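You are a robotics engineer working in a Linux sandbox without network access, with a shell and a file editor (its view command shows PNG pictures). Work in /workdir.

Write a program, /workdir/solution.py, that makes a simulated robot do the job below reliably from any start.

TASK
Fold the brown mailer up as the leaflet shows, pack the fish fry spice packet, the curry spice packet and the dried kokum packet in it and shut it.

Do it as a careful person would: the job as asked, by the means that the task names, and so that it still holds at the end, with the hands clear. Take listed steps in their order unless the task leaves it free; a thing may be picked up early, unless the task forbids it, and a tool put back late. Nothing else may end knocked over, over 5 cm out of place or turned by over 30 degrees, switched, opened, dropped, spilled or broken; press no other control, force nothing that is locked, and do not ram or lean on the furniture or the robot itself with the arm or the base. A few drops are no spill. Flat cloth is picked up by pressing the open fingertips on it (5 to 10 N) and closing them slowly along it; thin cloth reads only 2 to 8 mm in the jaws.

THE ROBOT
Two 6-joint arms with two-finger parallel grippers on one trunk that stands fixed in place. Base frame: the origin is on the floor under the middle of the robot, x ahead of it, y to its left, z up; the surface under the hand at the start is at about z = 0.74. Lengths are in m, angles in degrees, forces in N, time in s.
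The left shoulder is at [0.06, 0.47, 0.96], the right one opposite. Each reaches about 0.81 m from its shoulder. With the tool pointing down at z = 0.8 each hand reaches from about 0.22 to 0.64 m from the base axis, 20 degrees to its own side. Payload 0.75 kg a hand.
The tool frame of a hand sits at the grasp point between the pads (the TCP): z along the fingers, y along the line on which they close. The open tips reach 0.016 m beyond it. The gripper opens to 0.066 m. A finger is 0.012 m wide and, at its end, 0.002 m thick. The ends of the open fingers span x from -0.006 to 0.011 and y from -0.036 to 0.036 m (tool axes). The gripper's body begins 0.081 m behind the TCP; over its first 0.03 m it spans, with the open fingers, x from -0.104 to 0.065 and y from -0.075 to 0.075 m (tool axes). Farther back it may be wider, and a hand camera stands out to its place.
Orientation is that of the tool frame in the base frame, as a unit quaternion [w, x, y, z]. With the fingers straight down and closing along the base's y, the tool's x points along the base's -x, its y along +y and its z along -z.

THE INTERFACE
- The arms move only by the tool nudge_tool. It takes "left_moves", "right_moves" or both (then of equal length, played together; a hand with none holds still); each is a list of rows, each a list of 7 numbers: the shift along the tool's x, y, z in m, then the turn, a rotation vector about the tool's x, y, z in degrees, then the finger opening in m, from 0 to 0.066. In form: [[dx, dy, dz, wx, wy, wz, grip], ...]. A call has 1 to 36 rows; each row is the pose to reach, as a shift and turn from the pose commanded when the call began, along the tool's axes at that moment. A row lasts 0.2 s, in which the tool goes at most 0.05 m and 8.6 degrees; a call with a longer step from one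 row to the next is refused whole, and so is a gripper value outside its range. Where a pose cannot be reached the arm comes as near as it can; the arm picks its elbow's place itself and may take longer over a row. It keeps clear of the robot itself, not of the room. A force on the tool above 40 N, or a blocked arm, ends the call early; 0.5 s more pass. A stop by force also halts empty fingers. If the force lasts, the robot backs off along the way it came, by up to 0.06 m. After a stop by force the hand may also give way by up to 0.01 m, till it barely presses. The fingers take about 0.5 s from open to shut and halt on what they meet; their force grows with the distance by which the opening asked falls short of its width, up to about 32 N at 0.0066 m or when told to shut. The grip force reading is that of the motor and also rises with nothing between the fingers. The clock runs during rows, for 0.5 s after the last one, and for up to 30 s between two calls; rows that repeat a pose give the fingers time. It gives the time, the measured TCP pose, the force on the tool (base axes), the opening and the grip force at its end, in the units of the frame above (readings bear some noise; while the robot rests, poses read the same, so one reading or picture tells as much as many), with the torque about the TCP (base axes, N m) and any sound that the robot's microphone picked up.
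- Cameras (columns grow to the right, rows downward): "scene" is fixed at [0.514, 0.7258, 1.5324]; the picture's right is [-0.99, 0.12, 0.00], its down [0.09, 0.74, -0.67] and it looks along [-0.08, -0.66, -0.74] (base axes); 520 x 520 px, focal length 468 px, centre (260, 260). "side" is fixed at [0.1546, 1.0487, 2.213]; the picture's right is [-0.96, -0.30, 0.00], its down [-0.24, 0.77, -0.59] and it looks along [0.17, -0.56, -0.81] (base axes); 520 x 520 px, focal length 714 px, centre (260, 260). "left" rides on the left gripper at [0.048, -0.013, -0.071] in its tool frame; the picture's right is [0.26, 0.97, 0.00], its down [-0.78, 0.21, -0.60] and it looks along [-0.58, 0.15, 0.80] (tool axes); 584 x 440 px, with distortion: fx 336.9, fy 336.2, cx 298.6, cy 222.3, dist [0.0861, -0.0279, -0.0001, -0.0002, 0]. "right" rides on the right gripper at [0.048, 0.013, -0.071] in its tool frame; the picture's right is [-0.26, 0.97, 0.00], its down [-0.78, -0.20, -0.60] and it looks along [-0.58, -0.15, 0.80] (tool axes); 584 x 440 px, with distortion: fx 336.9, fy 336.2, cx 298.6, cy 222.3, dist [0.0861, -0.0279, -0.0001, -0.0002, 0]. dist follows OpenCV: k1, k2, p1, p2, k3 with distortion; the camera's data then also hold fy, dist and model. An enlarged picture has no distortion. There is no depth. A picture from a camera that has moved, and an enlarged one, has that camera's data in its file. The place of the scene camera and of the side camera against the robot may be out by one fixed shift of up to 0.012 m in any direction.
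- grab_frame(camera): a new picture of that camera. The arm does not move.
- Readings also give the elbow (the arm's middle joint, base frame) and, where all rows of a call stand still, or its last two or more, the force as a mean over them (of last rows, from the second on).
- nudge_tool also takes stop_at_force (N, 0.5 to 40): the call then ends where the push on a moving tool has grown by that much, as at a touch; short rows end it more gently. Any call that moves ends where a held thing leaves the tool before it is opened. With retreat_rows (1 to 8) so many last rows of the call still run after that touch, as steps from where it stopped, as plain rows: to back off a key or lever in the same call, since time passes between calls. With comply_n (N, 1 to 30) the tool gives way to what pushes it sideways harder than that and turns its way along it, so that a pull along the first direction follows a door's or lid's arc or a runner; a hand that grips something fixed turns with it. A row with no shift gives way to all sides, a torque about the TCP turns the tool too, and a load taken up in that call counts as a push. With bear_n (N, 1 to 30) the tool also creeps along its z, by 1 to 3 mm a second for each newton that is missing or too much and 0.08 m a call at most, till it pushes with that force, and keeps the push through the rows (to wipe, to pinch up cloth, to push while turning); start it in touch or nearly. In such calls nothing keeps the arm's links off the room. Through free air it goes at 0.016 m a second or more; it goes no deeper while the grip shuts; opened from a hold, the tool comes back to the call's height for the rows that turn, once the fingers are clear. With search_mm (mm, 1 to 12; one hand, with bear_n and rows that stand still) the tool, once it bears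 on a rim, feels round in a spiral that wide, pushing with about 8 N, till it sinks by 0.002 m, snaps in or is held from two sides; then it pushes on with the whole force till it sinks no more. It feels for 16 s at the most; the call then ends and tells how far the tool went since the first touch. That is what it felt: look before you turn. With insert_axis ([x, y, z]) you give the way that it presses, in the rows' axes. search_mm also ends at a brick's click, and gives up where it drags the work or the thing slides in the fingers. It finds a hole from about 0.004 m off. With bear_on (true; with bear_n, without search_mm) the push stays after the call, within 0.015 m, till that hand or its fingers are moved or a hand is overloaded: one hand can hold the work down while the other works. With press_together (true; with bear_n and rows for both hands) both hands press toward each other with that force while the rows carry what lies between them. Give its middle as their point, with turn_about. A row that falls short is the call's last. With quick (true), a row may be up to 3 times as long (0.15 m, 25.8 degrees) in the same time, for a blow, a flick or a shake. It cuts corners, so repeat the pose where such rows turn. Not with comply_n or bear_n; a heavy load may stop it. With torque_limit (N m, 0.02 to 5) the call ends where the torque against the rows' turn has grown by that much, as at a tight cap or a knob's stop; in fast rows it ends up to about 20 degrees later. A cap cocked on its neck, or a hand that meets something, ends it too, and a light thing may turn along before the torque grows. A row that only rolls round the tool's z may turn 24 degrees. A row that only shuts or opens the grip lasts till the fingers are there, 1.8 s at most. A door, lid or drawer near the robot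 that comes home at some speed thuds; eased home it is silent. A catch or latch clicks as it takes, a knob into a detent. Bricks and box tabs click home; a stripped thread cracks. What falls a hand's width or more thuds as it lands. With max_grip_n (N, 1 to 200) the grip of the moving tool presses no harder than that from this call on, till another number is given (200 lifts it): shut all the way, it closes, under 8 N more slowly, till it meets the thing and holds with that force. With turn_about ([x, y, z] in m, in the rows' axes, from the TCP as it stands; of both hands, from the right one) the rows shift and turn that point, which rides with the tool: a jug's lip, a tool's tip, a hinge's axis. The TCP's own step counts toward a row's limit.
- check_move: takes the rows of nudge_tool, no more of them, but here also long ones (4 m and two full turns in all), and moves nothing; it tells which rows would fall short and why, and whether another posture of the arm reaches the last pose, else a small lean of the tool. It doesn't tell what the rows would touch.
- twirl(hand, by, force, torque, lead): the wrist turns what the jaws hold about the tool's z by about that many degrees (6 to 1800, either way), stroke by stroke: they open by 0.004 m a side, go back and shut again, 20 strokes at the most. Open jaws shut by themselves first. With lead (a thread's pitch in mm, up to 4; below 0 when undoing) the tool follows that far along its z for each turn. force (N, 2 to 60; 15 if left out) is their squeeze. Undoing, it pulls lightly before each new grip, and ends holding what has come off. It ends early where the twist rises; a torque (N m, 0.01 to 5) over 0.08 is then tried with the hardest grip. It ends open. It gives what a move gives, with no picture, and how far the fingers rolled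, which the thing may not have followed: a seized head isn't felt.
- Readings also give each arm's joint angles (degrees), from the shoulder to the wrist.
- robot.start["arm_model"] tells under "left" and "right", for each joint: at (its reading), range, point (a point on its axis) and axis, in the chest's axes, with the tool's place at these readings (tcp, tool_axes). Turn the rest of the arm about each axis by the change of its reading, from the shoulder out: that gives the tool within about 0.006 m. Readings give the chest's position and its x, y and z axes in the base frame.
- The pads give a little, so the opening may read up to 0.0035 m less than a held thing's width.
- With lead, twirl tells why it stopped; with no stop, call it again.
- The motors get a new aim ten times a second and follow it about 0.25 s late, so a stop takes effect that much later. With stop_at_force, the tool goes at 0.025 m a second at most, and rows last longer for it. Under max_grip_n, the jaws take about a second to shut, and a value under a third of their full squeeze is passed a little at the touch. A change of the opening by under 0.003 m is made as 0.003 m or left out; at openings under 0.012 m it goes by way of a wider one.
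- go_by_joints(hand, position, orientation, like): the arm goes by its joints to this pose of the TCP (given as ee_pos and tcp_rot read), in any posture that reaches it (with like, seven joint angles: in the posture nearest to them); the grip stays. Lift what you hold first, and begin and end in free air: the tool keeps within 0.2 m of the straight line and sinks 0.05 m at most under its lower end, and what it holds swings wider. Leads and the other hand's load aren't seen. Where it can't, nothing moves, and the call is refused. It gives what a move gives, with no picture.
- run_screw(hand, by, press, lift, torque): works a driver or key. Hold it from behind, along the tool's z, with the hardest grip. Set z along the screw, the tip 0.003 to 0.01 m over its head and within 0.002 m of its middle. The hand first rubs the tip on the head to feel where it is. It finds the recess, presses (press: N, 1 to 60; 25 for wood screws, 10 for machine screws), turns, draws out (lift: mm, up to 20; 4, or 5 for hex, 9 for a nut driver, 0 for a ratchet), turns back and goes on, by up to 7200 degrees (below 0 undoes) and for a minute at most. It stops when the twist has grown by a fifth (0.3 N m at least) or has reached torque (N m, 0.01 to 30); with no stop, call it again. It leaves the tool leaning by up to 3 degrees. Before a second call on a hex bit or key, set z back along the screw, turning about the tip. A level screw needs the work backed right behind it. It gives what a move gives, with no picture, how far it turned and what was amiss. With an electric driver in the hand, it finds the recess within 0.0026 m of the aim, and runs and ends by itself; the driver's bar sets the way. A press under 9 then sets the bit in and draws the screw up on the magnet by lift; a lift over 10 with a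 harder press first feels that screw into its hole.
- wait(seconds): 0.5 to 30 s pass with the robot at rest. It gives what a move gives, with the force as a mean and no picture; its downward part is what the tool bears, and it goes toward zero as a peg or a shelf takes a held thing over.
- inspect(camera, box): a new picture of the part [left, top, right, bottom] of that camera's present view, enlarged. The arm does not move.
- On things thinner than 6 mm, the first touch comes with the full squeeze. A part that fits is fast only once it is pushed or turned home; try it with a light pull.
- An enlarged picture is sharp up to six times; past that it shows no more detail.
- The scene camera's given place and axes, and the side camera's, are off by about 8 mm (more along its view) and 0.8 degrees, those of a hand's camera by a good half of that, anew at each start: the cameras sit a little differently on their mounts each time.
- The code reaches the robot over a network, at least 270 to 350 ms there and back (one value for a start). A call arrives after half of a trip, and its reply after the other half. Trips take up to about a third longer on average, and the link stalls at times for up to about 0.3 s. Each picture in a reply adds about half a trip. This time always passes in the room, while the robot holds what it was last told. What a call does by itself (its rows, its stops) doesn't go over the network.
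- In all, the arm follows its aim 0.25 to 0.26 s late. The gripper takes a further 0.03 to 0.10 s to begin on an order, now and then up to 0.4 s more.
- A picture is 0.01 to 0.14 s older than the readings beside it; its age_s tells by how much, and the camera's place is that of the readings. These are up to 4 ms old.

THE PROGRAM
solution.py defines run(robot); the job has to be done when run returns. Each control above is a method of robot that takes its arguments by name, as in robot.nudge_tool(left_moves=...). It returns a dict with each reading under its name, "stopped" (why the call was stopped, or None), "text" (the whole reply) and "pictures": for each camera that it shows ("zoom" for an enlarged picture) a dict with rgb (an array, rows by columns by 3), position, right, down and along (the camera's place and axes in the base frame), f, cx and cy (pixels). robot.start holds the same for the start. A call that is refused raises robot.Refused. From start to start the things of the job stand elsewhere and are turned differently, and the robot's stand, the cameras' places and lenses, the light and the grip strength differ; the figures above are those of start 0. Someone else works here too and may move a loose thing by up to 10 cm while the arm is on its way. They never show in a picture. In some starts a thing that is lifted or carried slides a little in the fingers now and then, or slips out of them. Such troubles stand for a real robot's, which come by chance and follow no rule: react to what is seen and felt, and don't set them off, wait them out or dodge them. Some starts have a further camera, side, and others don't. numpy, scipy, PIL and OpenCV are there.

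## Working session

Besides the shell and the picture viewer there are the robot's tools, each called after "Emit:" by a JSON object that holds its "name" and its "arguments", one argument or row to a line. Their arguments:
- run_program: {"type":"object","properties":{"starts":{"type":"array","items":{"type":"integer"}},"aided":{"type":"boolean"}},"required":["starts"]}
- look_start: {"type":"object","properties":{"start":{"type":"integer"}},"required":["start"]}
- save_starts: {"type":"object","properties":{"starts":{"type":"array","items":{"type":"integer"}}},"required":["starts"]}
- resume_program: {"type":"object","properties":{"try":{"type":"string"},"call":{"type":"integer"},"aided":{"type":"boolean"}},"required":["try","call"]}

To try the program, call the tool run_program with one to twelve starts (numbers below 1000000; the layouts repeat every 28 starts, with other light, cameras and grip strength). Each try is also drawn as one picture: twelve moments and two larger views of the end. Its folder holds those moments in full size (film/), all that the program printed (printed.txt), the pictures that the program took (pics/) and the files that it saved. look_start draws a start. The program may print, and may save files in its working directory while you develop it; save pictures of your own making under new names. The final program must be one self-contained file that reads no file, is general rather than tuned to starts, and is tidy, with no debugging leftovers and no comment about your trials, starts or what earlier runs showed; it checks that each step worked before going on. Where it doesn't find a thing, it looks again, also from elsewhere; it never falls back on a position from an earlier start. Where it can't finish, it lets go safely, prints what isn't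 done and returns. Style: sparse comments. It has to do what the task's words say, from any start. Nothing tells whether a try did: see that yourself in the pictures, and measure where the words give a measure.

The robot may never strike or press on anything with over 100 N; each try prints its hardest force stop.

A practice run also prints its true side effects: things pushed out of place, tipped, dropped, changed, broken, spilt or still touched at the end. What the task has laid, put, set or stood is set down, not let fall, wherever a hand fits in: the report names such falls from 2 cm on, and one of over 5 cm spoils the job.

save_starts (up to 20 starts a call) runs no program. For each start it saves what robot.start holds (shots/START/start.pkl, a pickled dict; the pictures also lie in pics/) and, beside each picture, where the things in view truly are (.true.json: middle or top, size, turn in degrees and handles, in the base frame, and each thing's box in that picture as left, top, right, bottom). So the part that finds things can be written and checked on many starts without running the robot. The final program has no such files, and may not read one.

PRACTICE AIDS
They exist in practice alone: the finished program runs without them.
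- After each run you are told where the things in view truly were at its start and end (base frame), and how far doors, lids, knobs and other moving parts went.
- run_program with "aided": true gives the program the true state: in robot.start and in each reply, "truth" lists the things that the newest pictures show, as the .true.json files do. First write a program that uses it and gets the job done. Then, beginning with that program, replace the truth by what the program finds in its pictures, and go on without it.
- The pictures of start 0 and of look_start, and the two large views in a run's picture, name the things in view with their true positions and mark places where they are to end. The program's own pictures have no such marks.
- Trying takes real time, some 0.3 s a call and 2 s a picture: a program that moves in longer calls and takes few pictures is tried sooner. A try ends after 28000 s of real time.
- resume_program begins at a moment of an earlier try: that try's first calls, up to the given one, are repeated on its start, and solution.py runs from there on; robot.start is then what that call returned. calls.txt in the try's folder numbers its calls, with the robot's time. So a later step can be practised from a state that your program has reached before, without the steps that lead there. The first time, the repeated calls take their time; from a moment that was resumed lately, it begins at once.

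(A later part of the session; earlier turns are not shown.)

```bash
cd /workdir && sed -n 1400,1585p solution.py
```

```text
    def room(self, *poses):
        """How far a hand keeps from the mailer on its way through poses."""
        panel, ends = LINES[:2]
        turns, shifts = (np.array(a)[panel] for a in zip(*frames(self.scene.angles).values()))
        card = (np.einsum('nij,nkj->nki', turns, ends) + shifts[:, None]).reshape(-1, 3)
        card = card @ rot_z(self.scene.pose[2]).T + self.place((0, 0, 0))
        path = [poses[0], *(step for a, b in zip(poses, poses[1:]) for step in between(a, b, 0.02, 10))]
        points = np.array([(card - p) @ axes for p, axes, _ in path])[:, :, None]
        return np.linalg.norm(points - np.clip(points, GRIPPER[:, 0], GRIPPER[:, 1]), axis=-1).min()

    def detour(self, pose):
        """Take the right hand a higher way towards a pose where the straight one passes too near the mailer."""
        path = [self.right.aim, *self.right.route(pose)]
        for rise in (0, 0.03, 0.06, 0.1):
            raised = [(p + UP * rise, axes, pose[2]) for p, axes, _ in path]
            if self.room(*raised) > 0.01:
                break
        if rise:
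            self.right.go(*raised)

    def fly(self, pose):
        self.detour(pose)
        self.right.travel(pose)

    def glance(self, sought, point, heading, slant, distance):
        """Look at a part of the table with the right hand, remember the packets there, and give the sought one."""
        for extra in (0, 0.03, 0.06, 0.12):
            pose = self.right.viewing(np.array(point), heading, slant, distance + extra)
            if self.room(pose) > 0.02 and self.right.nearest(*pose[:2]) is not None:
                break
        else:
            return None, 0
        self.fly(pose)
        self.scene.snap(self.right)
        fits = {name: self.scene.packet(name, TABLE + 0.012, name == sought)
                for name in PACKETS if name not in self.packed}
        self.spots.update({name: spot for name, (spot, share) in fits.items()
                           if share > (0.7 if name in self.spots else 0.45)})
        return fits[sought]

    def handling(self, spot):
        """Heading, tilt and pose for taking a packet, and point and lean for laying it in; None where none will do.

        The fingers do not fit down to the mailer's floor, so a low packet is held near one end and set on the other.
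        """
        arm, floor, askew = self.right, 2 * HALF + PACKET[2] * len(self.packed), rot(np.radians([*spot[4:], 0]))
        x, y, _ = self.local(spot[:3])
        if -0.13 < x < 0.2 and y > -0.17 or np.linalg.norm(spot[4:]) > 25:
            return None
        options = []
        for heading, end, lean, extra in product((spot[3], spot[3] + 180), (1, -1), range(14, 32, 3),
                                                 (0, 0.008, 0.016, 0.022)):
            height = max(0.038, floor + 0.0065) + extra
            pitch = np.degrees(np.arcsin((height - floor - 0.0065) / 0.078))
            tilt, along = lean - end * pitch, end * (0.028 if pitch > 1 else 0.01)
            axes, target = askew @ tool(heading, tilt), ((0, -along, height), (-90, lean))
            take = spot[:3] + askew @ rot_z(heading) @ [along, 0, -0.001] - axes @ TIP, axes, 0.0
            joints = [arm.solve(p + UP * z, axes)
                      for (p, axes, _), rise in ((take, 0.05), (self.at(arm, *target), 0.1)) for z in (0, rise)]
            off_stand = take[0][0] - 0.11 * axes[0, 2] > 0.255
            if all(q is not None and q[2] > 28 for q in joints) and axes[2, 2] < -0.743 and off_stand:
                strain = 0.1 * abs(joints[0][5] - joints[2][5]) + 6 * max(0, 24 - joints[1][4])
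                options.append((abs(tilt) + lean + 3000 * extra + strain, heading, tilt, take, target))
        for _, heading, tilt, (p, axes, _), target in sorted(options, key=lambda option: option[0]):
            if self.room(*((p + shift, axes, 0) for shift in (-0.05 * axes[:, 2], 0, UP * 0.065))) > 0.012:
                return heading, tilt, (p, axes, 0.0), target
        return None

    def locate(self, name):
        """Find a packet and measure it from close by, with the hand turned as for taking it; None if it isn't seen."""
        for overview in ((0.47, -0.24), (0.36, -0.2), (0.5, -0.4), (0.56, -0.1), (0.33, -0.42), (0.4, 0.05)):
            if name not in self.spots:
                self.glance(name, (*overview, TABLE), 30, 27, 0.42)
            for slant, least in ((27, 0.68), (12, 0.68), (40, 0.68), (27, 0.55)):
                if name not in self.spots:
                    break
                guess = self.spots[name]
                heading, tilt = (self.handling(guess) or (30, 20))[:2]
                spot, share = self.glance(name, guess[:3], heading, min(tilt + slant, 70), 0.23)
                if share > least and np.linalg.norm(spot[:2] - guess[:2]) < 0.03:
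                    if not spot[4:].any() or abs(attitude(spot)[:, 2] @ attitude(guess)[:, 2]) > 0.99:
                        del self.spots[name]
                        return spot
            self.spots.pop(name, None)
        return None

    def pull(self, spot):
        """Drag a packet with a fingertip to the nearest place where it can be taken; one that leans, downhill."""
        arm, ways = self.right, [rot_z(heading)[:, 0] for heading in range(0, 360, 30)]
        flat, axes = np.array([*spot[:2], TABLE + 0.012, spot[3], 0, 0]), attitude(spot)
        for length in (0.012, 0.025, 0.04, 0.06, 0.1):
            good = [way for way in ways if self.handling(flat + np.r_[way * length, 0, 0, 0])]
            if good:
                break
        else:
            raise Trouble('a packet is out of reach')
        way = max(good, key=lambda way: way @ (np.mean(good, 0) + 2 * axes[:, 2] * np.sign(axes[2, 2])))
        pose = arm.pointing(spot[:3] + UP / np.abs(2 * axes[2] / PACKET).max())
        arm.travel(self.view(arm, *self.SIDE_VIEW))
        self.fly((pose[0] + UP * 0.06, *pose[1:]))
        self.press({arm: pose}, 5)
        arm.go(arm.shifted(way * (length + 0.018)), push=2.5 * way - 5 * UP, step=0.008)
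        self.leave(arm)

    def take(self, pose):
        """Grasp a packet and lift it; tell whether it is held."""
        arm, (p, axes, _) = self.right, pose
        self.fly((p - axes[:, 2] * 0.05, axes, OPEN))
        arm.go((p - axes[:, 2] * 0.018, axes, OPEN), step=0.015, dwell=0.2)
        arm.settle()
        arm.go((p, axes, OPEN), step=0.005)
        if arm.read()[0][2] < p[2] + 0.005:
            arm.grip(0, 18)
        if not self.holding():
            arm.grip(OPEN)
        arm.go(arm.shifted(UP * 0.02), arm.shifted(UP * 0.065), step=0.02)
        return self.holding()

    def holding(self):
        return 0.048 < self.right.width() < 0.061

    def lay(self, point, lean):
        """Carry the held packet in from the right, past the lid, and set it down in the mailer.

        The open fingers are a tight fit between the walls and would lift the mailer, so they close again on the way up.
        """
        self.look(self.left)
        arm, (p, axes, _) = self.right, self.at(self.right, point, lean)
        above = p + UP * (0.13 - point[2])
        beside = above + self.towards(arm, (-0.01, 0.22, 0)), axes, 0.0
        self.detour(beside)
        arm.go(*arm.route(beside), (above, axes, 0.0), step=0.045, turn=8.4)
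        if self.holding():
            arm.go((p + UP * 0.03, axes, 0.0), step=0.02)
            arm.settle()
            arm.go((p, axes, 0.0), step=0.006)
        arm.grip(0.061)
        free = p + UP * max(0.006, PACKET[2] * (len(self.packed) + 1) + 0.016 - point[2])
        arm.go((free, axes, 0.061), (free, axes, 0.04), step=0.01, dwell=0.2)
        arm.go((above, axes, 0.061 if self.holding() else 0.04), step=0.02)

    def inside(self, name):
        """Look into the mailer and tell whether the packet lies there."""
        self.fly(self.view(self.right, *self.FLOOR_VIEW))
        self.look(self.right)
        spot, share = self.scene.packet(name, TABLE + 0.011 + PACKET[2] * len(self.packed))
        return share > 0.3 and np.all(np.abs(self.local(spot[:3])) < [0.04, 0.07, 0.065])

    def pack(self):
        """Pack the packets one by one; one that cannot be taken where it lies waits for the others."""
        def watch():
            self.rig.travel({self.left: self.view(self.left, (0, 0.1, 0.03), -80, 50, 0.36),
                             self.right: self.view(self.right, *self.FLOOR_VIEW)})
            self.look(self.right)

        self.doubts, self.spots = {}, {}
        watch()
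        if not self.near(self.HOME, 2):
            self.put_home()
            watch()
        waiting, postponed = [name for name in PACKETS if name not in self.packed], set()
        for _ in range(12):
            name = waiting[0]
            self.right.travel(self.view(self.right, *self.SIDE_VIEW))
            spot = self.locate(name)
            plan = None if spot is None else self.handling(spot)
            if plan:
                self.source = plan[2]
                if self.take(plan[2]):
                    self.lay(*plan[3])
                self.source = None
            if self.inside(name):
                self.packed.append(waiting.pop(0))
                if not waiting:
                    return
            elif not plan and name not in postponed and len(waiting) > 1:
                postponed.add(name)
                waiting.append(waiting.pop(0))
            elif spot is None:
                raise Trouble(f'the {name} packet is not to be seen')
            elif not plan:
                self.pull(spot)
        raise Trouble(f'the {waiting[0]} packet is not in the mailer')

    def fold_tuck(self):
        """Bend the tuck flap in, and leave the lid upright."""
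```

```bash
cd /workdir && sed -n 1680,1742p solution.py; cat runs/104_start193/calls.txt | wc -l
```

```text
        self.leave(arm)
        self.scene.expect(5, lwing=92, rwing=92)
        self.look(arm, *self.LID_VIEW, trust=15, lid=(25, 50, 75, 90), tuck=(72, 60, 95, 90))
        if self.scene.angles['back'] + self.scene.angles['lid'] < 175:
            raise Trouble('the lid does not stay shut')

    def withdraw(self):
        """Put back a packet that is still held, let go of the mailer and take both hands away."""
        if self.source and self.holding():
            p, axes, _ = self.source
            self.leave(self.right, height=max(0.005, TABLE + 0.15 - self.right.read()[0][2]))
            self.right.go(*self.right.route((p + UP * 0.06, axes, 0.0)), (p, axes, 0.0), step=0.02)
            self.right.grip(OPEN)
        self.source = None
        for arm in sorted((self.left, self.right), key=lambda arm: arm.push.any()):
            p, axes = arm.read()
            grip = min(OPEN, arm.width() + 0.02 * (arm.width() > 0.001))
            arm.go((p, axes, grip), dwell=0.4)
            if p[2] < TABLE + 0.2:
                back = p - 0.04 * axes[:, 2] + UP * 0.01
                arm.go((p + UP * 0.003, axes, grip), (back, axes, grip), (back + UP * 0.06, axes, grip), step=0.02)
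        for arm in (self.left, self.right):
            arm.travel(self.park(arm))

    def take_stock(self):
        self.withdraw()
        self.look(self.left, (0.04, 0.03, 0.05), -60, 50, 0.34, **self.doubts)

    def carry_out(self, steps, tries=5):
        """Go through steps; after trouble, let go, see how things stand and go through them again."""
        for tried in range(tries):
            try:
                if tried:
                    self.take_stock()
                for step in steps:
                    step(self)
                return
            except Trouble:
                if tried == tries - 1:
                    raise

    TASKS = {
        'find the mailer': (find,),
        'fold up the front, back and left walls': (back_wall, front_wall, hold_front, left_ears, left_side, left_latch),
        'fold up the right wall': (right_ears, right_flap, right_side, right_latch),
        'pack the packets': (pack,),
        'shut the lid': (fold_tuck, left_wing, right_wing, shut),
    }


def run(robot):
    job, tasks = Job(robot), list(Job.TASKS)
    try:
        while tasks:
            job.carry_out(Job.TASKS[tasks[0]])
            tasks.pop(0)
    except Exception as trouble:
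        print(f'Not done: {"; ".join(tasks)}. Reason: {trouble}.')
    for _ in range(3):
        try:
            return job.withdraw()
        except Trouble as trouble:
            print(f'The hands are not clear yet: {trouble}.')
368
```

Emit:
{"name": "run_program", "arguments": {
  "starts": [197,198,199,200,201,202,203,204,205,206,207,208],
  "aided": false
}}

```text
start 197: the program ran to its end; ended at 708 s after 357 calls; force stops 0; side effects: none; picture: runs/105_start197/film.png
truly, at the start (base frame, m): brown mailer middle [0.398, 0.211, 0.741], turned -61.0 degrees; fish fry spice packet middle [0.425, -0.15, 0.752], turned -128.0 degrees; brown mailer inside top [0.402, 0.213, 0.743], turned -61.0 degrees; curry spice packet middle [0.497, -0.212, 0.752], turned -135.0 degrees; dried kokum packet middle [0.569, -0.275, 0.752], turned -129.0 degrees; brown mailer front wall middle [0.321, 0.169, 0.741], turned to -0.0 degrees (shut 90.0, open 0.0); brown mailer right front ear middle [0.382, 0.062, 0.741], turned to -0.0 degrees (shut 90.0, open 0.0); brown mailer left front ear middle [0.263, 0.277, 0.741], turned to -0.0 degrees (shut 90.0, open 0.0); brown mailer right outer wall middle [0.466, 0.089, 0.741], turned to -0.0 degrees (shut 90.0, open 0.0); brown mailer right wall top middle [0.485, 0.054, 0.741], turned to 0.0 degrees (shut 90.0, open 0.0); brown mailer back wall middle [0.476, 0.254, 0.741], turned to -0.0 degrees (shut 90.0, open 0.0); brown mailer left outer wall middle [0.331, 0.334, 0.741], turned to -0.0 degrees (shut 90.0, open 0.0); narrow parcel tray middle [0.497, -0.212, 0.745], turned -131.0 degrees; brown mailer right back ear middle [0.533, 0.146, 0.741], turned to 0.0 degrees (shut 90.0,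 open 0.0); brown mailer right inner wall middle [0.504, 0.02, 0.741], turned to 0.0 degrees (shut 90.0, open 0.0); brown mailer left wall top middle [0.312, 0.369, 0.741], turned to 0.0 degrees (shut 90.0, open 0.0)
truly, at the end (base frame, m): brown mailer middle [0.316, 0.115, 0.741], turned -85.0 degrees; fish fry spice packet middle [0.316, 0.122, 0.751], turned -84.0 degrees; brown mailer inside top [0.32, 0.115, 0.743], turned -85.0 degrees; curry spice packet middle [0.316, 0.117, 0.767], turned -85.0 degrees; dried kokum packet middle [0.315, 0.118, 0.783], turned -85.0 degrees; brown mailer left wall top middle [0.308, 0.214, 0.814], turned to 92.5 degrees (shut 90.0, open 0.0); brown mailer left outer wall middle [0.308, 0.218, 0.778], turned to 89.6 degrees (shut 90.0, open 0.0); brown mailer left lid wing middle [0.311, 0.205, 0.786], turned to 92.9 degrees (shut 90.0, open 0.0); brown mailer left inner wall middle [0.308, 0.211, 0.779], turned to 86.9 degrees (shut 90.0, open 0.0); brown mailer left back ear middle [0.336, 0.217, 0.776], turned to 89.5 degrees (shut 90.0, open 0.0); brown mailer left front ear middle [0.279, 0.212, 0.777], turned to 89.5 degrees (shut 90.0, open 0.0); brown mailer right wall top middle [0.324, 0.015, 0.814], turned to 93.9 degrees (shut 90.0, open 0.0); brown mailer right outer wall middle [0.324, 0.011, 0.778], turned to 89.6 degrees (shut 90.0, open 0.0); brown mailer right front ear middle [0.295, 0.012, 0.777], turned to 89.5 degrees (shut 90.0, open 0.0); narrow parcel tray middle [0.497, -0.212, 0.745], turned -131.0 degrees; brown mailer right inner wall middle [0.324, 0.019, 0.778], turned to 85.6 degrees (shut 90.0, open 0.0)
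truly, parts that move: brown mailer front wall turns from 90 (shut) to 0 (open) degrees: -0 at the start, -0 to 133.3 on the way, 89.3 at the end; brown mailer right front ear turns from 90 (shut) to 0 (open) degrees: -0 at the start, -20.4 to 172 on the way, 89.5 at the end; brown mailer left front ear turns from 90 (shut) to 0 (open) degrees: -0 at the start, -0 to 172 on the way, 89.5 at the end; brown mailer right outer wall turns from 90 (shut) to 0 (open) degrees: -0 at the start, -0.4 to 90.3 on the way, 89.6 at the end; brown mailer right wall top turns from 90 (shut) to 0 (open) degrees: 0 at the start, -0.2 to 99 on the way, 93.9 at the end; brown mailer back wall turns from 90 (shut) to 0 (open) degrees: -0 at the start, -0 to 151.1 on the way, 91 at the end; brown mailer left outer wall turns from 90 (shut) to 0 (open) degrees: -0 at the start, -0 to 90.4 on the way, 89.6 at the end; brown mailer right back ear turns from 90 (shut) to 0 (open) degrees: 0 at the start, -43.9 to 172 on the way, 89.5 at the end

start 198: the program ran to its end; ended at 717 s after 367 calls; force stops 0; side effects: none; picture: runs/105_start198/film.png
truly, at the start (base frame, m): brown mailer middle [0.364, 0.18, 0.741], turned -88.0 degrees; fish fry spice packet middle [0.482, -0.341, 0.752], turned 43.0 degrees; brown mailer inside top [0.368, 0.18, 0.743], turned -88.0 degrees; curry spice packet middle [0.42, -0.269, 0.752], turned 36.0 degrees; dried kokum packet middle [0.359, -0.197, 0.752], turned 42.0 degrees; narrow parcel tray middle [0.42, -0.269, 0.745], turned 40.0 degrees; brown mailer right outer wall middle [0.368, 0.04, 0.741], turned to -0.0 degrees (shut 90.0, open 0.0); brown mailer right front ear middle [0.281, 0.055, 0.741], turned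 to -0.0 degrees (shut 90.0, open 0.0); brown mailer right wall top middle [0.37, 0.001, 0.741], turned to 0.0 degrees (shut 90.0, open 0.0); brown mailer front wall middle [0.277, 0.178, 0.741], turned to -0.0 degrees (shut 90.0, open 0.0); brown mailer right back ear middle [0.454, 0.06, 0.741], turned to 0.0 degrees (shut 90.0, open 0.0); brown mailer right inner wall middle [0.371, -0.038, 0.741], turned to 0.0 degrees (shut 90.0, open 0.0); brown mailer back wall middle [0.452, 0.183, 0.741], turned to -0.0 degrees (shut 90.0, open 0.0); brown mailer right lid wing middle [0.541, 0.067, 0.741], turned to 0.0 degrees (shut 90.0, open 0.0); brown mailer left front ear middle [0.274, 0.3, 0.741], turned to -0.0 degrees (shut 90.0, open 0.0); brown mailer lid middle [0.539, 0.186, 0.741], turned to -0.0 degrees (shut 90.0, open 0.0)
truly, at the end (base frame, m): brown mailer middle [0.319, 0.11, 0.741], turned -87.0 degrees; fish fry spice packet middle [0.32, 0.12, 0.751], turned 92.0 degrees; brown mailer inside top [0.323, 0.11, 0.743], turned -87.0 degrees; curry spice packet middle [0.318, 0.115, 0.767], turned 93.0 degrees; dried kokum packet middle [0.32, 0.115, 0.783], turned 92.0 degrees; brown mailer left wall top middle [0.315, 0.21, 0.814], turned to 91.5 degrees (shut 90.0, open 0.0); brown mailer left outer wall middle [0.315, 0.214, 0.778], turned to 89.6 degrees (shut 90.0, open 0.0); brown mailer left lid wing middle [0.318, 0.201, 0.786], turned to 93.3 degrees (shut 90.0, open 0.0); brown mailer left front ear middle [0.286, 0.209, 0.777], turned to 89.5 degrees (shut 90.0, open 0.0); brown mailer left inner wall middle [0.315, 0.207, 0.779], turned to 87.9 degrees (shut 90.0, open 0.0); brown mailer left back ear middle [0.343, 0.212, 0.776], turned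 to 89.5 degrees (shut 90.0, open 0.0); narrow parcel tray middle [0.42, -0.269, 0.745], turned 40.0 degrees; brown mailer right wall top middle [0.324, 0.01, 0.814], turned to 93.4 degrees (shut 90.0, open 0.0); brown mailer right outer wall middle [0.324, 0.007, 0.778], turned to 89.6 degrees (shut 90.0, open 0.0); brown mailer right front ear middle [0.295, 0.009, 0.777], turned to 89.5 degrees (shut 90.0, open 0.0); brown mailer right inner wall middle [0.324, 0.014, 0.778], turned to 86.0 degrees (shut 90.0, open 0.0)
truly, parts that move: brown mailer right outer wall turns from 90 (shut) to 0 (open) degrees: -0 at the start, -0.3 to 90.3 on the way, 89.6 at the end; brown mailer right front ear turns from 90 (shut) to 0 (open) degrees: -0 at the start, -1.4 to 172 on the way, 89.5 at the end; brown mailer right wall top turns from 90 (shut) to 0 (open) degrees: 0 at the start, -0.1 to 99.2 on the way, 93.4 at the end; brown mailer front wall turns from 90 (shut) to 0 (open) degrees: -0 at the start, -0 to 134.5 on the way, 89.3 at the end; brown mailer right back ear turns from 90 (shut) to 0 (open) degrees: 0 at the start, -38.2 to 172 on the way, 89.5 at the end; brown mailer right inner wall turns from 90 (shut) to 0 (open) degrees: 0 at the start, 0 to 110.1 on the way, 86 at the end; brown mailer back wall turns from 90 (shut) to 0 (open) degrees: -0 at the start, -0 to 149.7 on the way, 91 at the end; brown mailer right lid wing turns from 90 (shut) to 0 (open) degrees: 0 at the start, -6 to 172 on the way, 93.4 at the end

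start 199: the program ran to its end; ended at 679 s after 339 calls; force stops 0; side effects: none; picture: runs/105_start199/film.png
truly, at the start (base frame, m): brown mailer middle [0.4, 0.159, 0.741], turned -69.0 degrees; fish fry spice packet middle [0.419, -0.285, 0.752], turned -94.0 degrees; brown mailer inside top [0.404, 0.16, 0.743], turned -69.0 degrees; curry spice packet middle [0.513, -0.296, 0.752], turned -101.0 degrees; dried kokum packet middle [0.607, -0.308, 0.752], turned -95.0 degrees; brown mailer front wall middle [0.318, 0.127, 0.741], turned to -0.0 degrees (shut 90.0, open 0.0); brown mailer right front ear middle [0.364, 0.013, 0.741], turned to -0.0 degrees (shut 90.0, open 0.0); brown mailer right outer wall middle [0.451, 0.028, 0.741], turned to -0.0 degrees (shut 90.0, open 0.0); brown mailer right wall top middle [0.465, -0.009, 0.741], turned to 0.0 degrees (shut 90.0, open 0.0); brown mailer left front ear middle [0.275, 0.242, 0.741], turned to -0.0 degrees (shut 90.0, open 0.0); brown mailer back wall middle [0.482, 0.191, 0.741], turned to -0.0 degrees (shut 90.0, open 0.0); brown mailer right back ear middle [0.525, 0.076, 0.741], turned to 0.0 degrees (shut 90.0, open 0.0); brown mailer right inner wall middle [0.479, -0.045, 0.741], turned to 0.0 degrees (shut 90.0, open 0.0); brown mailer left outer wall middle [0.349, 0.289, 0.741], turned to -0.0 degrees (shut 90.0, open 0.0); brown mailer left back ear middle [0.436, 0.305, 0.741], turned to 0.0 degrees (shut 90.0, open 0.0); brown mailer left wall top middle [0.335, 0.326, 0.741], turned to 0.0 degrees (shut 90.0, open 0.0)
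truly, at the end (base frame, m): brown mailer middle [0.317, 0.115, 0.741], turned -89.0 degrees; fish fry spice packet middle [0.316, 0.121, 0.751], turned -88.0 degrees; brown mailer inside top [0.321, 0.115, 0.743], turned -89.0 degrees; curry spice packet middle [0.316, 0.117, 0.767], turned -88.0 degrees; dried kokum packet middle [0.313, 0.117, 0.783], turned -89.0 degrees; brown mailer left wall top middle [0.315, 0.215, 0.814], turned to 93.1 degrees (shut 90.0, open 0.0); brown mailer left outer wall middle [0.315, 0.218, 0.778], turned to 89.6 degrees (shut 90.0, open 0.0); brown mailer left lid wing middle [0.318, 0.205, 0.786], turned to 93.0 degrees (shut 90.0, open 0.0); brown mailer left front ear middle [0.286, 0.214, 0.777], turned to 89.5 degrees (shut 90.0, open 0.0); brown mailer left inner wall middle [0.315, 0.211, 0.779], turned to 86.3 degrees (shut 90.0, open 0.0); brown mailer left back ear middle [0.343, 0.215, 0.776], turned to 89.5 degrees (shut 90.0, open 0.0); brown mailer right wall top middle [0.319, 0.014, 0.814], turned to 94.0 degrees (shut 90.0, open 0.0); brown mailer right outer wall middle [0.319, 0.011, 0.778], turned to 89.6 degrees (shut 90.0, open 0.0); brown mailer right front ear middle [0.29, 0.014, 0.777], turned to 89.5 degrees (shut 90.0, open 0.0); brown mailer right lid wing middle [0.321, 0.024, 0.786], turned to 92.1 degrees (shut 90.0, open 0.0); brown mailer right inner wall middle [0.319, 0.018, 0.778], turned to 85.4 degrees (shut 90.0, open 0.0)
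truly, parts that move: brown mailer front wall turns from 90 (shut) to 0 (open) degrees: -0 at the start, -0 to 135.3 on the way, 89.3 at the end; brown mailer right front ear turns from 90 (shut) to 0 (open) degrees: -0 at the start, -11.2 to 172 on the way, 89.5 at the end; brown mailer right outer wall turns from 90 (shut) to 0 (open) degrees: -0 at the start, -0.3 to 90.3 on the way, 89.6 at the end; brown mailer right wall top turns from 90 (shut) to 0 (open) degrees: 0 at the start, -0.2 to 99.2 on the way, 94 at the end; brown mailer left front ear turns from 90 (shut) to 0 (open) degrees: -0 at the start, -1.3 to 172 on the way, 89.5 at the end; brown mailer back wall turns from 90 (shut) to 0 (open) degrees: -0 at the start, -0 to 151.3 on the way, 91 at the end; brown mailer right back ear turns from 90 (shut) to 0 (open) degrees: 0 at the start, -44.9 to 172 on the way, 89.5 at the end; brown mailer right inner wall turns from 90 (shut) to 0 (open) degrees: 0 at the start, 0 to 110.7 on the way, 85.4 at the end

start 200: the program ran to its end; ended at 689 s after 344 calls; force stops 0; side effects: none; picture: runs/105_start200/film.png
truly, at the start (base frame, m): brown mailer middle [0.293, 0.215, 0.741], turned -60.0 degrees; fish fry spice packet middle [0.44, -0.294, 0.752], turned 39.0 degrees; brown mailer inside top [0.296, 0.217, 0.743], turned -60.0 degrees; curry spice packet middle [0.384, -0.217, 0.752], turned 32.0 degrees; dried kokum packet middle [0.328, -0.141, 0.752], turned 38.0 degrees; brown mailer right back ear middle [0.429, 0.152, 0.741], turned to 0.0 degrees (shut 90.0, open 0.0); brown mailer right outer wall middle [0.362, 0.094, 0.741], turned to -0.0 degrees (shut 90.0, open 0.0); brown mailer right wall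 top middle [0.382, 0.059, 0.741], turned to 0.0 degrees (shut 90.0, open 0.0); brown mailer back wall middle [0.369, 0.259, 0.741], turned to -0.0 degrees (shut 90.0, open 0.0); brown mailer right lid wing middle [0.502, 0.199, 0.741], turned to 0.0 degrees (shut 90.0, open 0.0); brown mailer right inner wall middle [0.402, 0.026, 0.741], turned to 0.0 degrees (shut 90.0, open 0.0); brown mailer right front ear middle [0.279, 0.066, 0.741], turned to -0.0 degrees (shut 90.0, open 0.0); narrow parcel tray middle [0.384, -0.217, 0.745], turned 36.0 degrees; brown mailer lid middle [0.444, 0.302, 0.741], turned to -0.0 degrees (shut 90.0, open 0.0); brown mailer front wall middle [0.217, 0.172, 0.741], turned to -0.0 degrees (shut 90.0, open 0.0); brown mailer left back ear middle [0.306, 0.365, 0.741], turned to 0.0 degrees (shut 90.0, open 0.0)
truly, at the end (base frame, m): brown mailer middle [0.317, 0.111, 0.741], turned -89.0 degrees; fish fry spice packet middle [0.316, 0.114, 0.751], turned 91.0 degrees; brown mailer inside top [0.321, 0.111, 0.743], turned -89.0 degrees; curry spice packet middle [0.315, 0.106, 0.767], turned 91.0 degrees; dried kokum packet middle [0.318, 0.115, 0.783], turned 90.0 degrees; brown mailer left wall top middle [0.315, 0.211, 0.814], turned to 93.1 degrees (shut 90.0, open 0.0); narrow parcel tray middle [0.384, -0.217, 0.745], turned 36.0 degrees; brown mailer left outer wall middle [0.315, 0.215, 0.778], turned to 89.6 degrees (shut 90.0, open 0.0); brown mailer left front ear middle [0.286, 0.211, 0.777], turned to 89.5 degrees (shut 90.0, open 0.0); brown mailer left lid wing middle [0.318, 0.202, 0.786], turned to 92.8 degrees (shut 90.0, open 0.0); brown mailer left inner wall middle [0.315, 0.207, 0.779], turned to 86.3 degrees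 (shut 90.0, open 0.0); brown mailer left back ear middle [0.343, 0.212, 0.776], turned to 89.5 degrees (shut 90.0, open 0.0); brown mailer right wall top middle [0.319, 0.011, 0.814], turned to 93.8 degrees (shut 90.0, open 0.0); brown mailer right outer wall middle [0.319, 0.008, 0.778], turned to 89.6 degrees (shut 90.0, open 0.0); brown mailer right front ear middle [0.29, 0.01, 0.777], turned to 89.5 degrees (shut 90.0, open 0.0); brown mailer right inner wall middle [0.319, 0.015, 0.778], turned to 85.6 degrees (shut 90.0, open 0.0)
truly, parts that move: brown mailer right back ear turns from 90 (shut) to 0 (open) degrees: 0 at the start, -45.1 to 172 on the way, 89.5 at the end; brown mailer right outer wall turns from 90 (shut) to 0 (open) degrees: -0 at the start, -0.5 to 90.3 on the way, 89.6 at the end; brown mailer right wall top turns from 90 (shut) to 0 (open) degrees: 0 at the start, -0.2 to 98.9 on the way, 93.8 at the end; brown mailer back wall turns from 90 (shut) to 0 (open) degrees: -0 at the start, -0 to 151.4 on the way, 91 at the end; brown mailer right lid wing turns from 90 (shut) to 0 (open) degrees: 0 at the start, -1.3 to 172 on the way, 93.4 at the end; brown mailer right inner wall turns from 90 (shut) to 0 (open) degrees: 0 at the start, 0 to 111.2 on the way, 85.6 at the end; brown mailer right front ear turns from 90 (shut) to 0 (open) degrees: -0 at the start, -7.5 to 172 on the way, 89.5 at the end; brown mailer lid turns from 90 (shut) to 0 (open) degrees: -0 at the start, -61.7 to 91.5 on the way, 91.4 at the end

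start 201: the program ran to its end; ended at 712 s after 348 calls; force stops 0; side effects: none; picture: runs/105_start201/film.png
truly, at the start (base frame, m): brown mailer middle [0.388, 0.196, 0.741], turned -65.0 degrees; fish fry spice packet middle [0.463, -0.199, 0.752], turned -135.0 degrees; brown mailer inside top [0.391, 0.198, 0.743], turned -65.0 degrees; curry spice packet middle [0.526, -0.269, 0.752], turned -142.0 degrees; dried kokum packet middle [0.589, -0.34, 0.752], turned -136.0 degrees; brown mailer front wall middle [0.308, 0.159, 0.741], turned to -0.0 degrees (shut 90.0, open 0.0); brown mailer right front ear middle [0.362, 0.048, 0.741], turned to -0.0 degrees (shut 90.0, open 0.0); brown mailer right outer wall middle [0.447, 0.07, 0.741], turned to -0.0 degrees (shut 90.0, open 0.0); brown mailer right wall top middle [0.464, 0.034, 0.741], turned to 0.0 degrees (shut 90.0, open 0.0); brown mailer left front ear middle [0.257, 0.27, 0.741], turned to -0.0 degrees (shut 90.0, open 0.0); brown mailer back wall middle [0.467, 0.234, 0.741], turned to -0.0 degrees (shut 90.0, open 0.0); brown mailer right back ear middle [0.518, 0.122, 0.741], turned to 0.0 degrees (shut 90.0, open 0.0); brown mailer right inner wall middle [0.481, -0.001, 0.741], turned to 0.0 degrees (shut 90.0, open 0.0); brown mailer left outer wall middle [0.328, 0.323, 0.741], turned to -0.0 degrees (shut 90.0, open 0.0); brown mailer left back ear middle [0.413, 0.344, 0.741], turned to 0.0 degrees (shut 90.0, open 0.0); brown mailer left wall top middle [0.311, 0.359, 0.741], turned to 0.0 degrees (shut 90.0, open 0.0)
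truly, at the end (base frame, m): brown mailer middle [0.319, 0.111, 0.741], turned -89.0 degrees; fish fry spice packet middle [0.32, 0.116, 0.751], turned -87.0 degrees; brown mailer inside top [0.323, 0.111, 0.743], turned -89.0 degrees; curry spice packet middle [0.318, 0.109, 0.767], turned -88.0 degrees; dried kokum packet middle [0.319, 0.11, 0.783], turned -89.0 degrees; brown mailer left wall top middle [0.318, 0.211, 0.814], turned to 91.6 degrees (shut 90.0, open 0.0); brown mailer left outer wall middle [0.318, 0.214, 0.778], turned to 89.6 degrees (shut 90.0, open 0.0); brown mailer left lid wing middle [0.32, 0.201, 0.786], turned to 92.7 degrees (shut 90.0, open 0.0); brown mailer left front ear middle [0.289, 0.21, 0.777], turned to 89.5 degrees (shut 90.0, open 0.0); brown mailer left inner wall middle [0.318, 0.207, 0.779], turned to 87.9 degrees (shut 90.0, open 0.0); brown mailer left back ear middle [0.346, 0.211, 0.776], turned to 89.5 degrees (shut 90.0, open 0.0); brown mailer right wall top middle [0.321, 0.01, 0.814], turned to 93.8 degrees (shut 90.0, open 0.0); brown mailer right outer wall middle [0.321, 0.007, 0.778], turned to 89.6 degrees (shut 90.0, open 0.0); brown mailer right front ear middle [0.292, 0.01, 0.777], turned to 89.5 degrees (shut 90.0, open 0.0); brown mailer right inner wall middle [0.321, 0.014, 0.778], turned to 85.6 degrees (shut 90.0, open 0.0); brown mailer lid middle [0.32, 0.111, 0.812], turned to 91.4 degrees (shut 90.0, open 0.0)
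truly, parts that move: brown mailer front wall turns from 90 (shut) to 0 (open) degrees: -0 at the start, -0 to 137.7 on the way, 89.3 at the end; brown mailer right front ear turns from 90 (shut) to 0 (open) degrees: -0 at the start, -11.1 to 172 on the way, 89.5 at the end; brown mailer right outer wall turns from 90 (shut) to 0 (open) degrees: -0 at the start, -0.1 to 90.3 on the way, 89.6 at the end; brown mailer right wall top turns from 90 (shut) to 0 (open) degrees: 0 at the start, -0.2 to 99 on the way, 93.8 at the end; brown mailer left front ear turns from 90 (shut) to 0 (open) degrees: -0 at the start, -5.9 to 172 on the way, 89.5 at the end; brown mailer back wall turns from 90 (shut) to 0 (open) degrees: -0 at the start, -0 to 152 on the way, 91 at the end; brown mailer right back ear turns from 90 (shut) to 0 (open) degrees: 0 at the start, -47 to 172 on the way, 89.5 at the end; brown mailer right inner wall turns from 90 (shut) to 0 (open) degrees: 0 at the start, 0 to 111 on the way, 85.6 at the end

start 202: the program ran to its end; ended at 2031 s after 1112 calls; force stops 0; side effects: none; picture: runs/105_start202/film.png
truly, at the start (base frame, m): brown mailer middle [0.376, 0.271, 0.741], turned -112.0 degrees; fish fry spice packet middle [0.43, -0.269, 0.752], turned -79.0 degrees; brown mailer inside top [0.38, 0.27, 0.743], turned -112.0 degrees; curry spice packet middle [0.524, -0.255, 0.752], turned -86.0 degrees; dried kokum packet middle [0.618, -0.241, 0.752], turned -80.0 degrees; brown mailer right outer wall middle [0.324, 0.141, 0.741], turned to -0.0 degrees (shut 90.0, open 0.0); brown mailer right back ear middle [0.411, 0.125, 0.741], turned to 0.0 degrees (shut 90.0, open 0.0); narrow parcel tray middle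 [0.524, -0.255, 0.745], turned -82.0 degrees; brown mailer back wall middle [0.458, 0.238, 0.741], turned to -0.0 degrees (shut 90.0, open 0.0); brown mailer front wall middle [0.294, 0.304, 0.741], turned to 0.0 degrees (shut 90.0, open 0.0); brown mailer right lid wing middle [0.493, 0.096, 0.741], turned to 0.0 degrees (shut 90.0, open 0.0); brown mailer lid middle [0.538, 0.206, 0.741], turned to -0.0 degrees (shut 90.0, open 0.0); brown mailer left back ear middle [0.502, 0.353, 0.741], turned to 0.0 degrees (shut 90.0, open 0.0); brown mailer left outer wall middle [0.428, 0.401, 0.741], turned to -0.0 degrees (shut 90.0, open 0.0); brown mailer left front ear middle [0.341, 0.417, 0.741], turned to -0.0 degrees (shut 90.0, open 0.0); brown mailer tuck flap middle [0.615, 0.176, 0.741], turned to -0.0 degrees (shut 90.0, open 0.0)
truly, at the end (base frame, m): brown mailer middle [0.329, 0.113, 0.741], turned -87.0 degrees; fish fry spice packet middle [0.38, -0.267, 0.772], turned -81.0 degrees; brown mailer inside top [0.333, 0.113, 0.743], turned -87.0 degrees; curry spice packet middle [0.327, 0.116, 0.751], turned -86.0 degrees; dried kokum packet middle [0.328, 0.107, 0.767], turned -87.0 degrees; brown mailer left lid wing middle [0.403, 0.235, 0.856], turned to -3.7 degrees (shut 90.0, open 0.0); brown mailer left wall top middle [0.325, 0.213, 0.814], turned to 93.7 degrees (shut 90.0, open 0.0); brown mailer left outer wall middle [0.325, 0.216, 0.778], turned to 89.6 degrees (shut 90.0, open 0.0); brown mailer left front ear middle [0.295, 0.211, 0.777], turned to 89.5 degrees (shut 90.0, open 0.0); brown mailer left inner wall middle [0.325, 0.209, 0.778], turned to 85.8 degrees (shut 90.0, open 0.0); brown mailer right lid wing middle [0.413, -0.002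, 0.857], turned to -0.3 degrees (shut 90.0, open 0.0); brown mailer left back ear middle [0.354, 0.214, 0.777], turned to 89.5 degrees (shut 90.0, open 0.0); brown mailer right wall top middle [0.334, 0.012, 0.814], turned to 93.2 degrees (shut 90.0, open 0.0); brown mailer right outer wall middle [0.334, 0.009, 0.778], turned to 89.6 degrees (shut 90.0, open 0.0); brown mailer tuck flap middle [0.449, 0.118, 0.929], turned to 0.1 degrees (shut 90.0, open 0.0); brown mailer right inner wall middle [0.334, 0.016, 0.779], turned to 86.2 degrees (shut 90.0, open 0.0)
truly, parts that move: brown mailer right outer wall turns from 90 (shut) to 0 (open) degrees: -0 at the start, -0.3 to 90 on the way, 89.6 at the end; brown mailer right back ear turns from 90 (shut) to 0 (open) degrees: 0 at the start, -30.2 to 172 on the way, 89.5 at the end; brown mailer back wall turns from 90 (shut) to 0 (open) degrees: -0 at the start, -0 to 147.9 on the way, 88.8 at the end; brown mailer front wall turns from 90 (shut) to 0 (open) degrees: 0 at the start, 0 to 128.7 on the way, 88.9 at the end; brown mailer right lid wing turns from 90 (shut) to 0 (open) degrees: 0 at the start, -0.8 to 1.3 on the way, -0.3 at the end; brown mailer lid turns from 90 (shut) to 0 (open) degrees: -0 at the start, -56.5 to 2.7 on the way, -29 at the end; brown mailer left back ear turns from 90 (shut) to 0 (open) degrees: 0 at the start, -30.2 to 172 on the way, 89.5 at the end; brown mailer left outer wall turns from 90 (shut) to 0 (open) degrees: -0 at the start, -0 to 90.4 on the way, 89.6 at the end
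Not done: pack the packets; shut the lid. Reason: the fish fry packet is not in the mailer.

start 203: the program ran to its end; ended at 696 s after 342 calls; force stops 0; side effects: none; picture: runs/105_start203/film.png
truly, at the start (base frame, m): brown mailer middle [0.33, 0.129, 0.741], turned -64.0 degrees; fish fry spice packet middle [0.418, -0.326, 0.752], turned -93.0 degrees; brown mailer inside top [0.334, 0.131, 0.743], turned -64.0 degrees; curry spice packet middle [0.512, -0.336, 0.752], turned -100.0 degrees; dried kokum packet middle [0.606, -0.346, 0.752], turned -94.0 degrees; brown mailer right outer wall middle [0.392, 0.003, 0.741], turned to -0.0 degrees (shut 90.0, open 0.0); brown mailer front wall middle [0.251, 0.09, 0.741], turned to -0.0 degrees (shut 90.0, open 0.0); brown mailer right front ear middle [0.306, -0.019, 0.741], turned to -0.0 degrees (shut 90.0, open 0.0); brown mailer back wall middle [0.41, 0.167, 0.741], turned to -0.0 degrees (shut 90.0, open 0.0); brown mailer right back ear middle [0.462, 0.056, 0.741], turned to 0.0 degrees (shut 90.0, open 0.0); brown mailer right wall top middle [0.409, -0.033, 0.741], turned to 0.0 degrees (shut 90.0, open 0.0); narrow parcel tray middle [0.512, -0.336, 0.745], turned -96.0 degrees; brown mailer right inner wall middle [0.426, -0.068, 0.741], turned to 0.0 degrees (shut 90.0, open 0.0); brown mailer left front ear middle [0.199, 0.201, 0.741], turned to -0.0 degrees (shut 90.0, open 0.0); brown mailer left outer wall middle [0.269, 0.255, 0.741], turned to -0.0 degrees (shut 90.0, open 0.0); brown mailer lid middle [0.487, 0.205, 0.741], turned to -0.0 degrees (shut 90.0, open 0.0)
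truly, at the end (base frame, m): brown mailer middle [0.315, 0.113, 0.741], turned -88.0 degrees; fish fry spice packet middle [0.313, 0.119, 0.751], turned -86.0 degrees; brown mailer inside top [0.319, 0.114, 0.743], turned -88.0 degrees; curry spice packet middle [0.314, 0.109, 0.767], turned -86.0 degrees; dried kokum packet middle [0.314, 0.116, 0.783], turned -88.0 degrees; brown mailer left wall top middle [0.311, 0.214, 0.814], turned to 91.6 degrees (shut 90.0, open 0.0); brown mailer left outer wall middle [0.311, 0.217, 0.778], turned to 89.6 degrees (shut 90.0, open 0.0); brown mailer left lid wing middle [0.314, 0.204, 0.786], turned to 92.2 degrees (shut 90.0, open 0.0); brown mailer left front ear middle [0.282, 0.212, 0.777], turned to 89.5 degrees (shut 90.0, open 0.0); brown mailer left inner wall middle [0.311, 0.21, 0.779], turned to 87.8 degrees (shut 90.0, open 0.0); brown mailer left back ear middle [0.339, 0.215, 0.776], turned to 89.5 degrees (shut 90.0, open 0.0); brown mailer right wall top middle [0.319, 0.013, 0.814], turned to 93.8 degrees (shut 90.0, open 0.0); brown mailer right outer wall middle [0.319, 0.01, 0.778], turned to 89.6 degrees (shut 90.0, open 0.0); brown mailer right inner wall middle [0.319, 0.017, 0.778], turned to 85.6 degrees (shut 90.0, open 0.0); brown mailer right lid wing middle [0.321, 0.023, 0.786], turned to 92.7 degrees (shut 90.0, open 0.0); brown mailer right back ear middle [0.347, 0.014, 0.776], turned to 89.5 degrees (shut 90.0, open 0.0)
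truly, parts that move: brown mailer right outer wall turns from 90 (shut) to 0 (open) degrees: -0 at the start, -0.4 to 90.3 on the way, 89.6 at the end; brown mailer front wall turns from 90 (shut) to 0 (open) degrees: -0 at the start, -0 to 135.7 on the way, 89.3 at the end; brown mailer right front ear turns from 90 (shut) to 0 (open) degrees: -0 at the start, -12.7 to 172 on the way, 89.5 at the end; brown mailer back wall turns from 90 (shut) to 0 (open) degrees: -0 at the start, -0 to 151.3 on the way, 91 at the end; brown mailer right back ear turns from 90 (shut) to 0 (open) degrees: 0 at the start, -44.9 to 172 on the way, 89.5 at the end; brown mailer right wall top turns from 90 (shut) to 0 (open) degrees: 0 at the start, -0.1 to 99 on the way, 93.8 at the end; brown mailer right inner wall turns from 90 (shut) to 0 (open) degrees: 0 at the start, 0 to 110.6 on the way, 85.6 at the end; brown mailer left front ear turns from 90 (shut) to 0 (open) degrees: -0 at the start, -1.8 to 172 on the way, 89.5 at the end

start 204: the program ran to its end; ended at 713 s after 351 calls; force stops 0; side effects: none; picture: runs/105_start204/film.png
truly, at the start (base frame, m): brown mailer middle [0.392, 0.277, 0.741], turned -99.0 degrees; fish fry spice packet middle [0.44, -0.265, 0.752], turned 13.0 degrees; brown mailer inside top [0.396, 0.276, 0.743], turned -99.0 degrees; curry spice packet middle [0.424, -0.172, 0.752], turned 6.0 degrees; dried kokum packet middle [0.407, -0.078, 0.752], turned 12.0 degrees; brown mailer right front ear middle [0.288, 0.168, 0.741], turned to -0.0 degrees (shut 90.0, open 0.0); brown mailer right outer wall middle [0.37, 0.138, 0.741], turned to -0.0 degrees (shut 90.0, open 0.0); brown mailer right wall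 top middle [0.364, 0.099, 0.741], turned to 0.0 degrees (shut 90.0, open 0.0); brown mailer right inner wall middle [0.359, 0.06, 0.741], turned to 0.0 degrees (shut 90.0, open 0.0); narrow parcel tray middle [0.424, -0.172, 0.745], turned 10.0 degrees; brown mailer front wall middle [0.305, 0.29, 0.741], turned to -0.0 degrees (shut 90.0, open 0.0); brown mailer right back ear middle [0.459, 0.142, 0.741], turned to 0.0 degrees (shut 90.0, open 0.0); brown mailer back wall middle [0.479, 0.263, 0.741], turned to -0.0 degrees (shut 90.0, open 0.0); brown mailer right lid wing middle [0.545, 0.133, 0.741], turned to 0.0 degrees (shut 90.0, open 0.0); brown mailer left front ear middle [0.325, 0.411, 0.741], turned to -0.0 degrees (shut 90.0, open 0.0); brown mailer lid middle [0.564, 0.25, 0.741], turned to -0.0 degrees (shut 90.0, open 0.0)
truly, at the end (base frame, m): brown mailer middle [0.315, 0.115, 0.741], turned -88.0 degrees; fish fry spice packet middle [0.312, 0.12, 0.751], turned 92.0 degrees; brown mailer inside top [0.319, 0.115, 0.743], turned -88.0 degrees; curry spice packet middle [0.315, 0.118, 0.767], turned 92.0 degrees; dried kokum packet middle [0.313, 0.117, 0.783], turned 92.0 degrees; brown mailer left wall top middle [0.311, 0.215, 0.814], turned to 92.7 degrees (shut 90.0, open 0.0); brown mailer left outer wall middle [0.311, 0.218, 0.778], turned to 89.6 degrees (shut 90.0, open 0.0); brown mailer left lid wing middle [0.314, 0.205, 0.786], turned to 93.7 degrees (shut 90.0, open 0.0); brown mailer left front ear middle [0.282, 0.214, 0.777], turned to 89.5 degrees (shut 90.0, open 0.0); brown mailer left inner wall middle [0.311, 0.211, 0.779], turned to 86.7 degrees (shut 90.0, open 0.0); brown mailer left back ear middle [0.339, 0.216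, 0.776], turned to 89.5 degrees (shut 90.0, open 0.0); narrow parcel tray middle [0.424, -0.172, 0.745], turned 10.0 degrees; brown mailer right wall top middle [0.318, 0.015, 0.814], turned to 93.7 degrees (shut 90.0, open 0.0); brown mailer right outer wall middle [0.318, 0.011, 0.778], turned to 89.6 degrees (shut 90.0, open 0.0); brown mailer right front ear middle [0.289, 0.014, 0.777], turned to 89.5 degrees (shut 90.0, open 0.0); brown mailer right inner wall middle [0.318, 0.018, 0.778], turned to 85.7 degrees (shut 90.0, open 0.0)
truly, parts that move: brown mailer right front ear turns from 90 (shut) to 0 (open) degrees: -0 at the start, -8 to 172 on the way, 89.5 at the end; brown mailer right outer wall turns from 90 (shut) to 0 (open) degrees: -0 at the start, -0.4 to 90.3 on the way, 89.6 at the end; brown mailer right wall top turns from 90 (shut) to 0 (open) degrees: 0 at the start, -0.2 to 99.2 on the way, 93.7 at the end; brown mailer right inner wall turns from 90 (shut) to 0 (open) degrees: 0 at the start, 0 to 110.7 on the way, 85.7 at the end; brown mailer front wall turns from 90 (shut) to 0 (open) degrees: -0 at the start, -0 to 138.2 on the way, 89.3 at the end; brown mailer right back ear turns from 90 (shut) to 0 (open) degrees: 0 at the start, -44.8 to 172 on the way, 89.5 at the end; brown mailer back wall turns from 90 (shut) to 0 (open) degrees: -0 at the start, -0 to 151.3 on the way, 91 at the end; brown mailer right lid wing turns from 90 (shut) to 0 (open) degrees: 0 at the start, -0.8 to 172 on the way, 93.6 at the end

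start 205: the program ran to its end; ended at 771 s after 370 calls; force stops 0; side effects: none; picture: runs/105_start205/film.png
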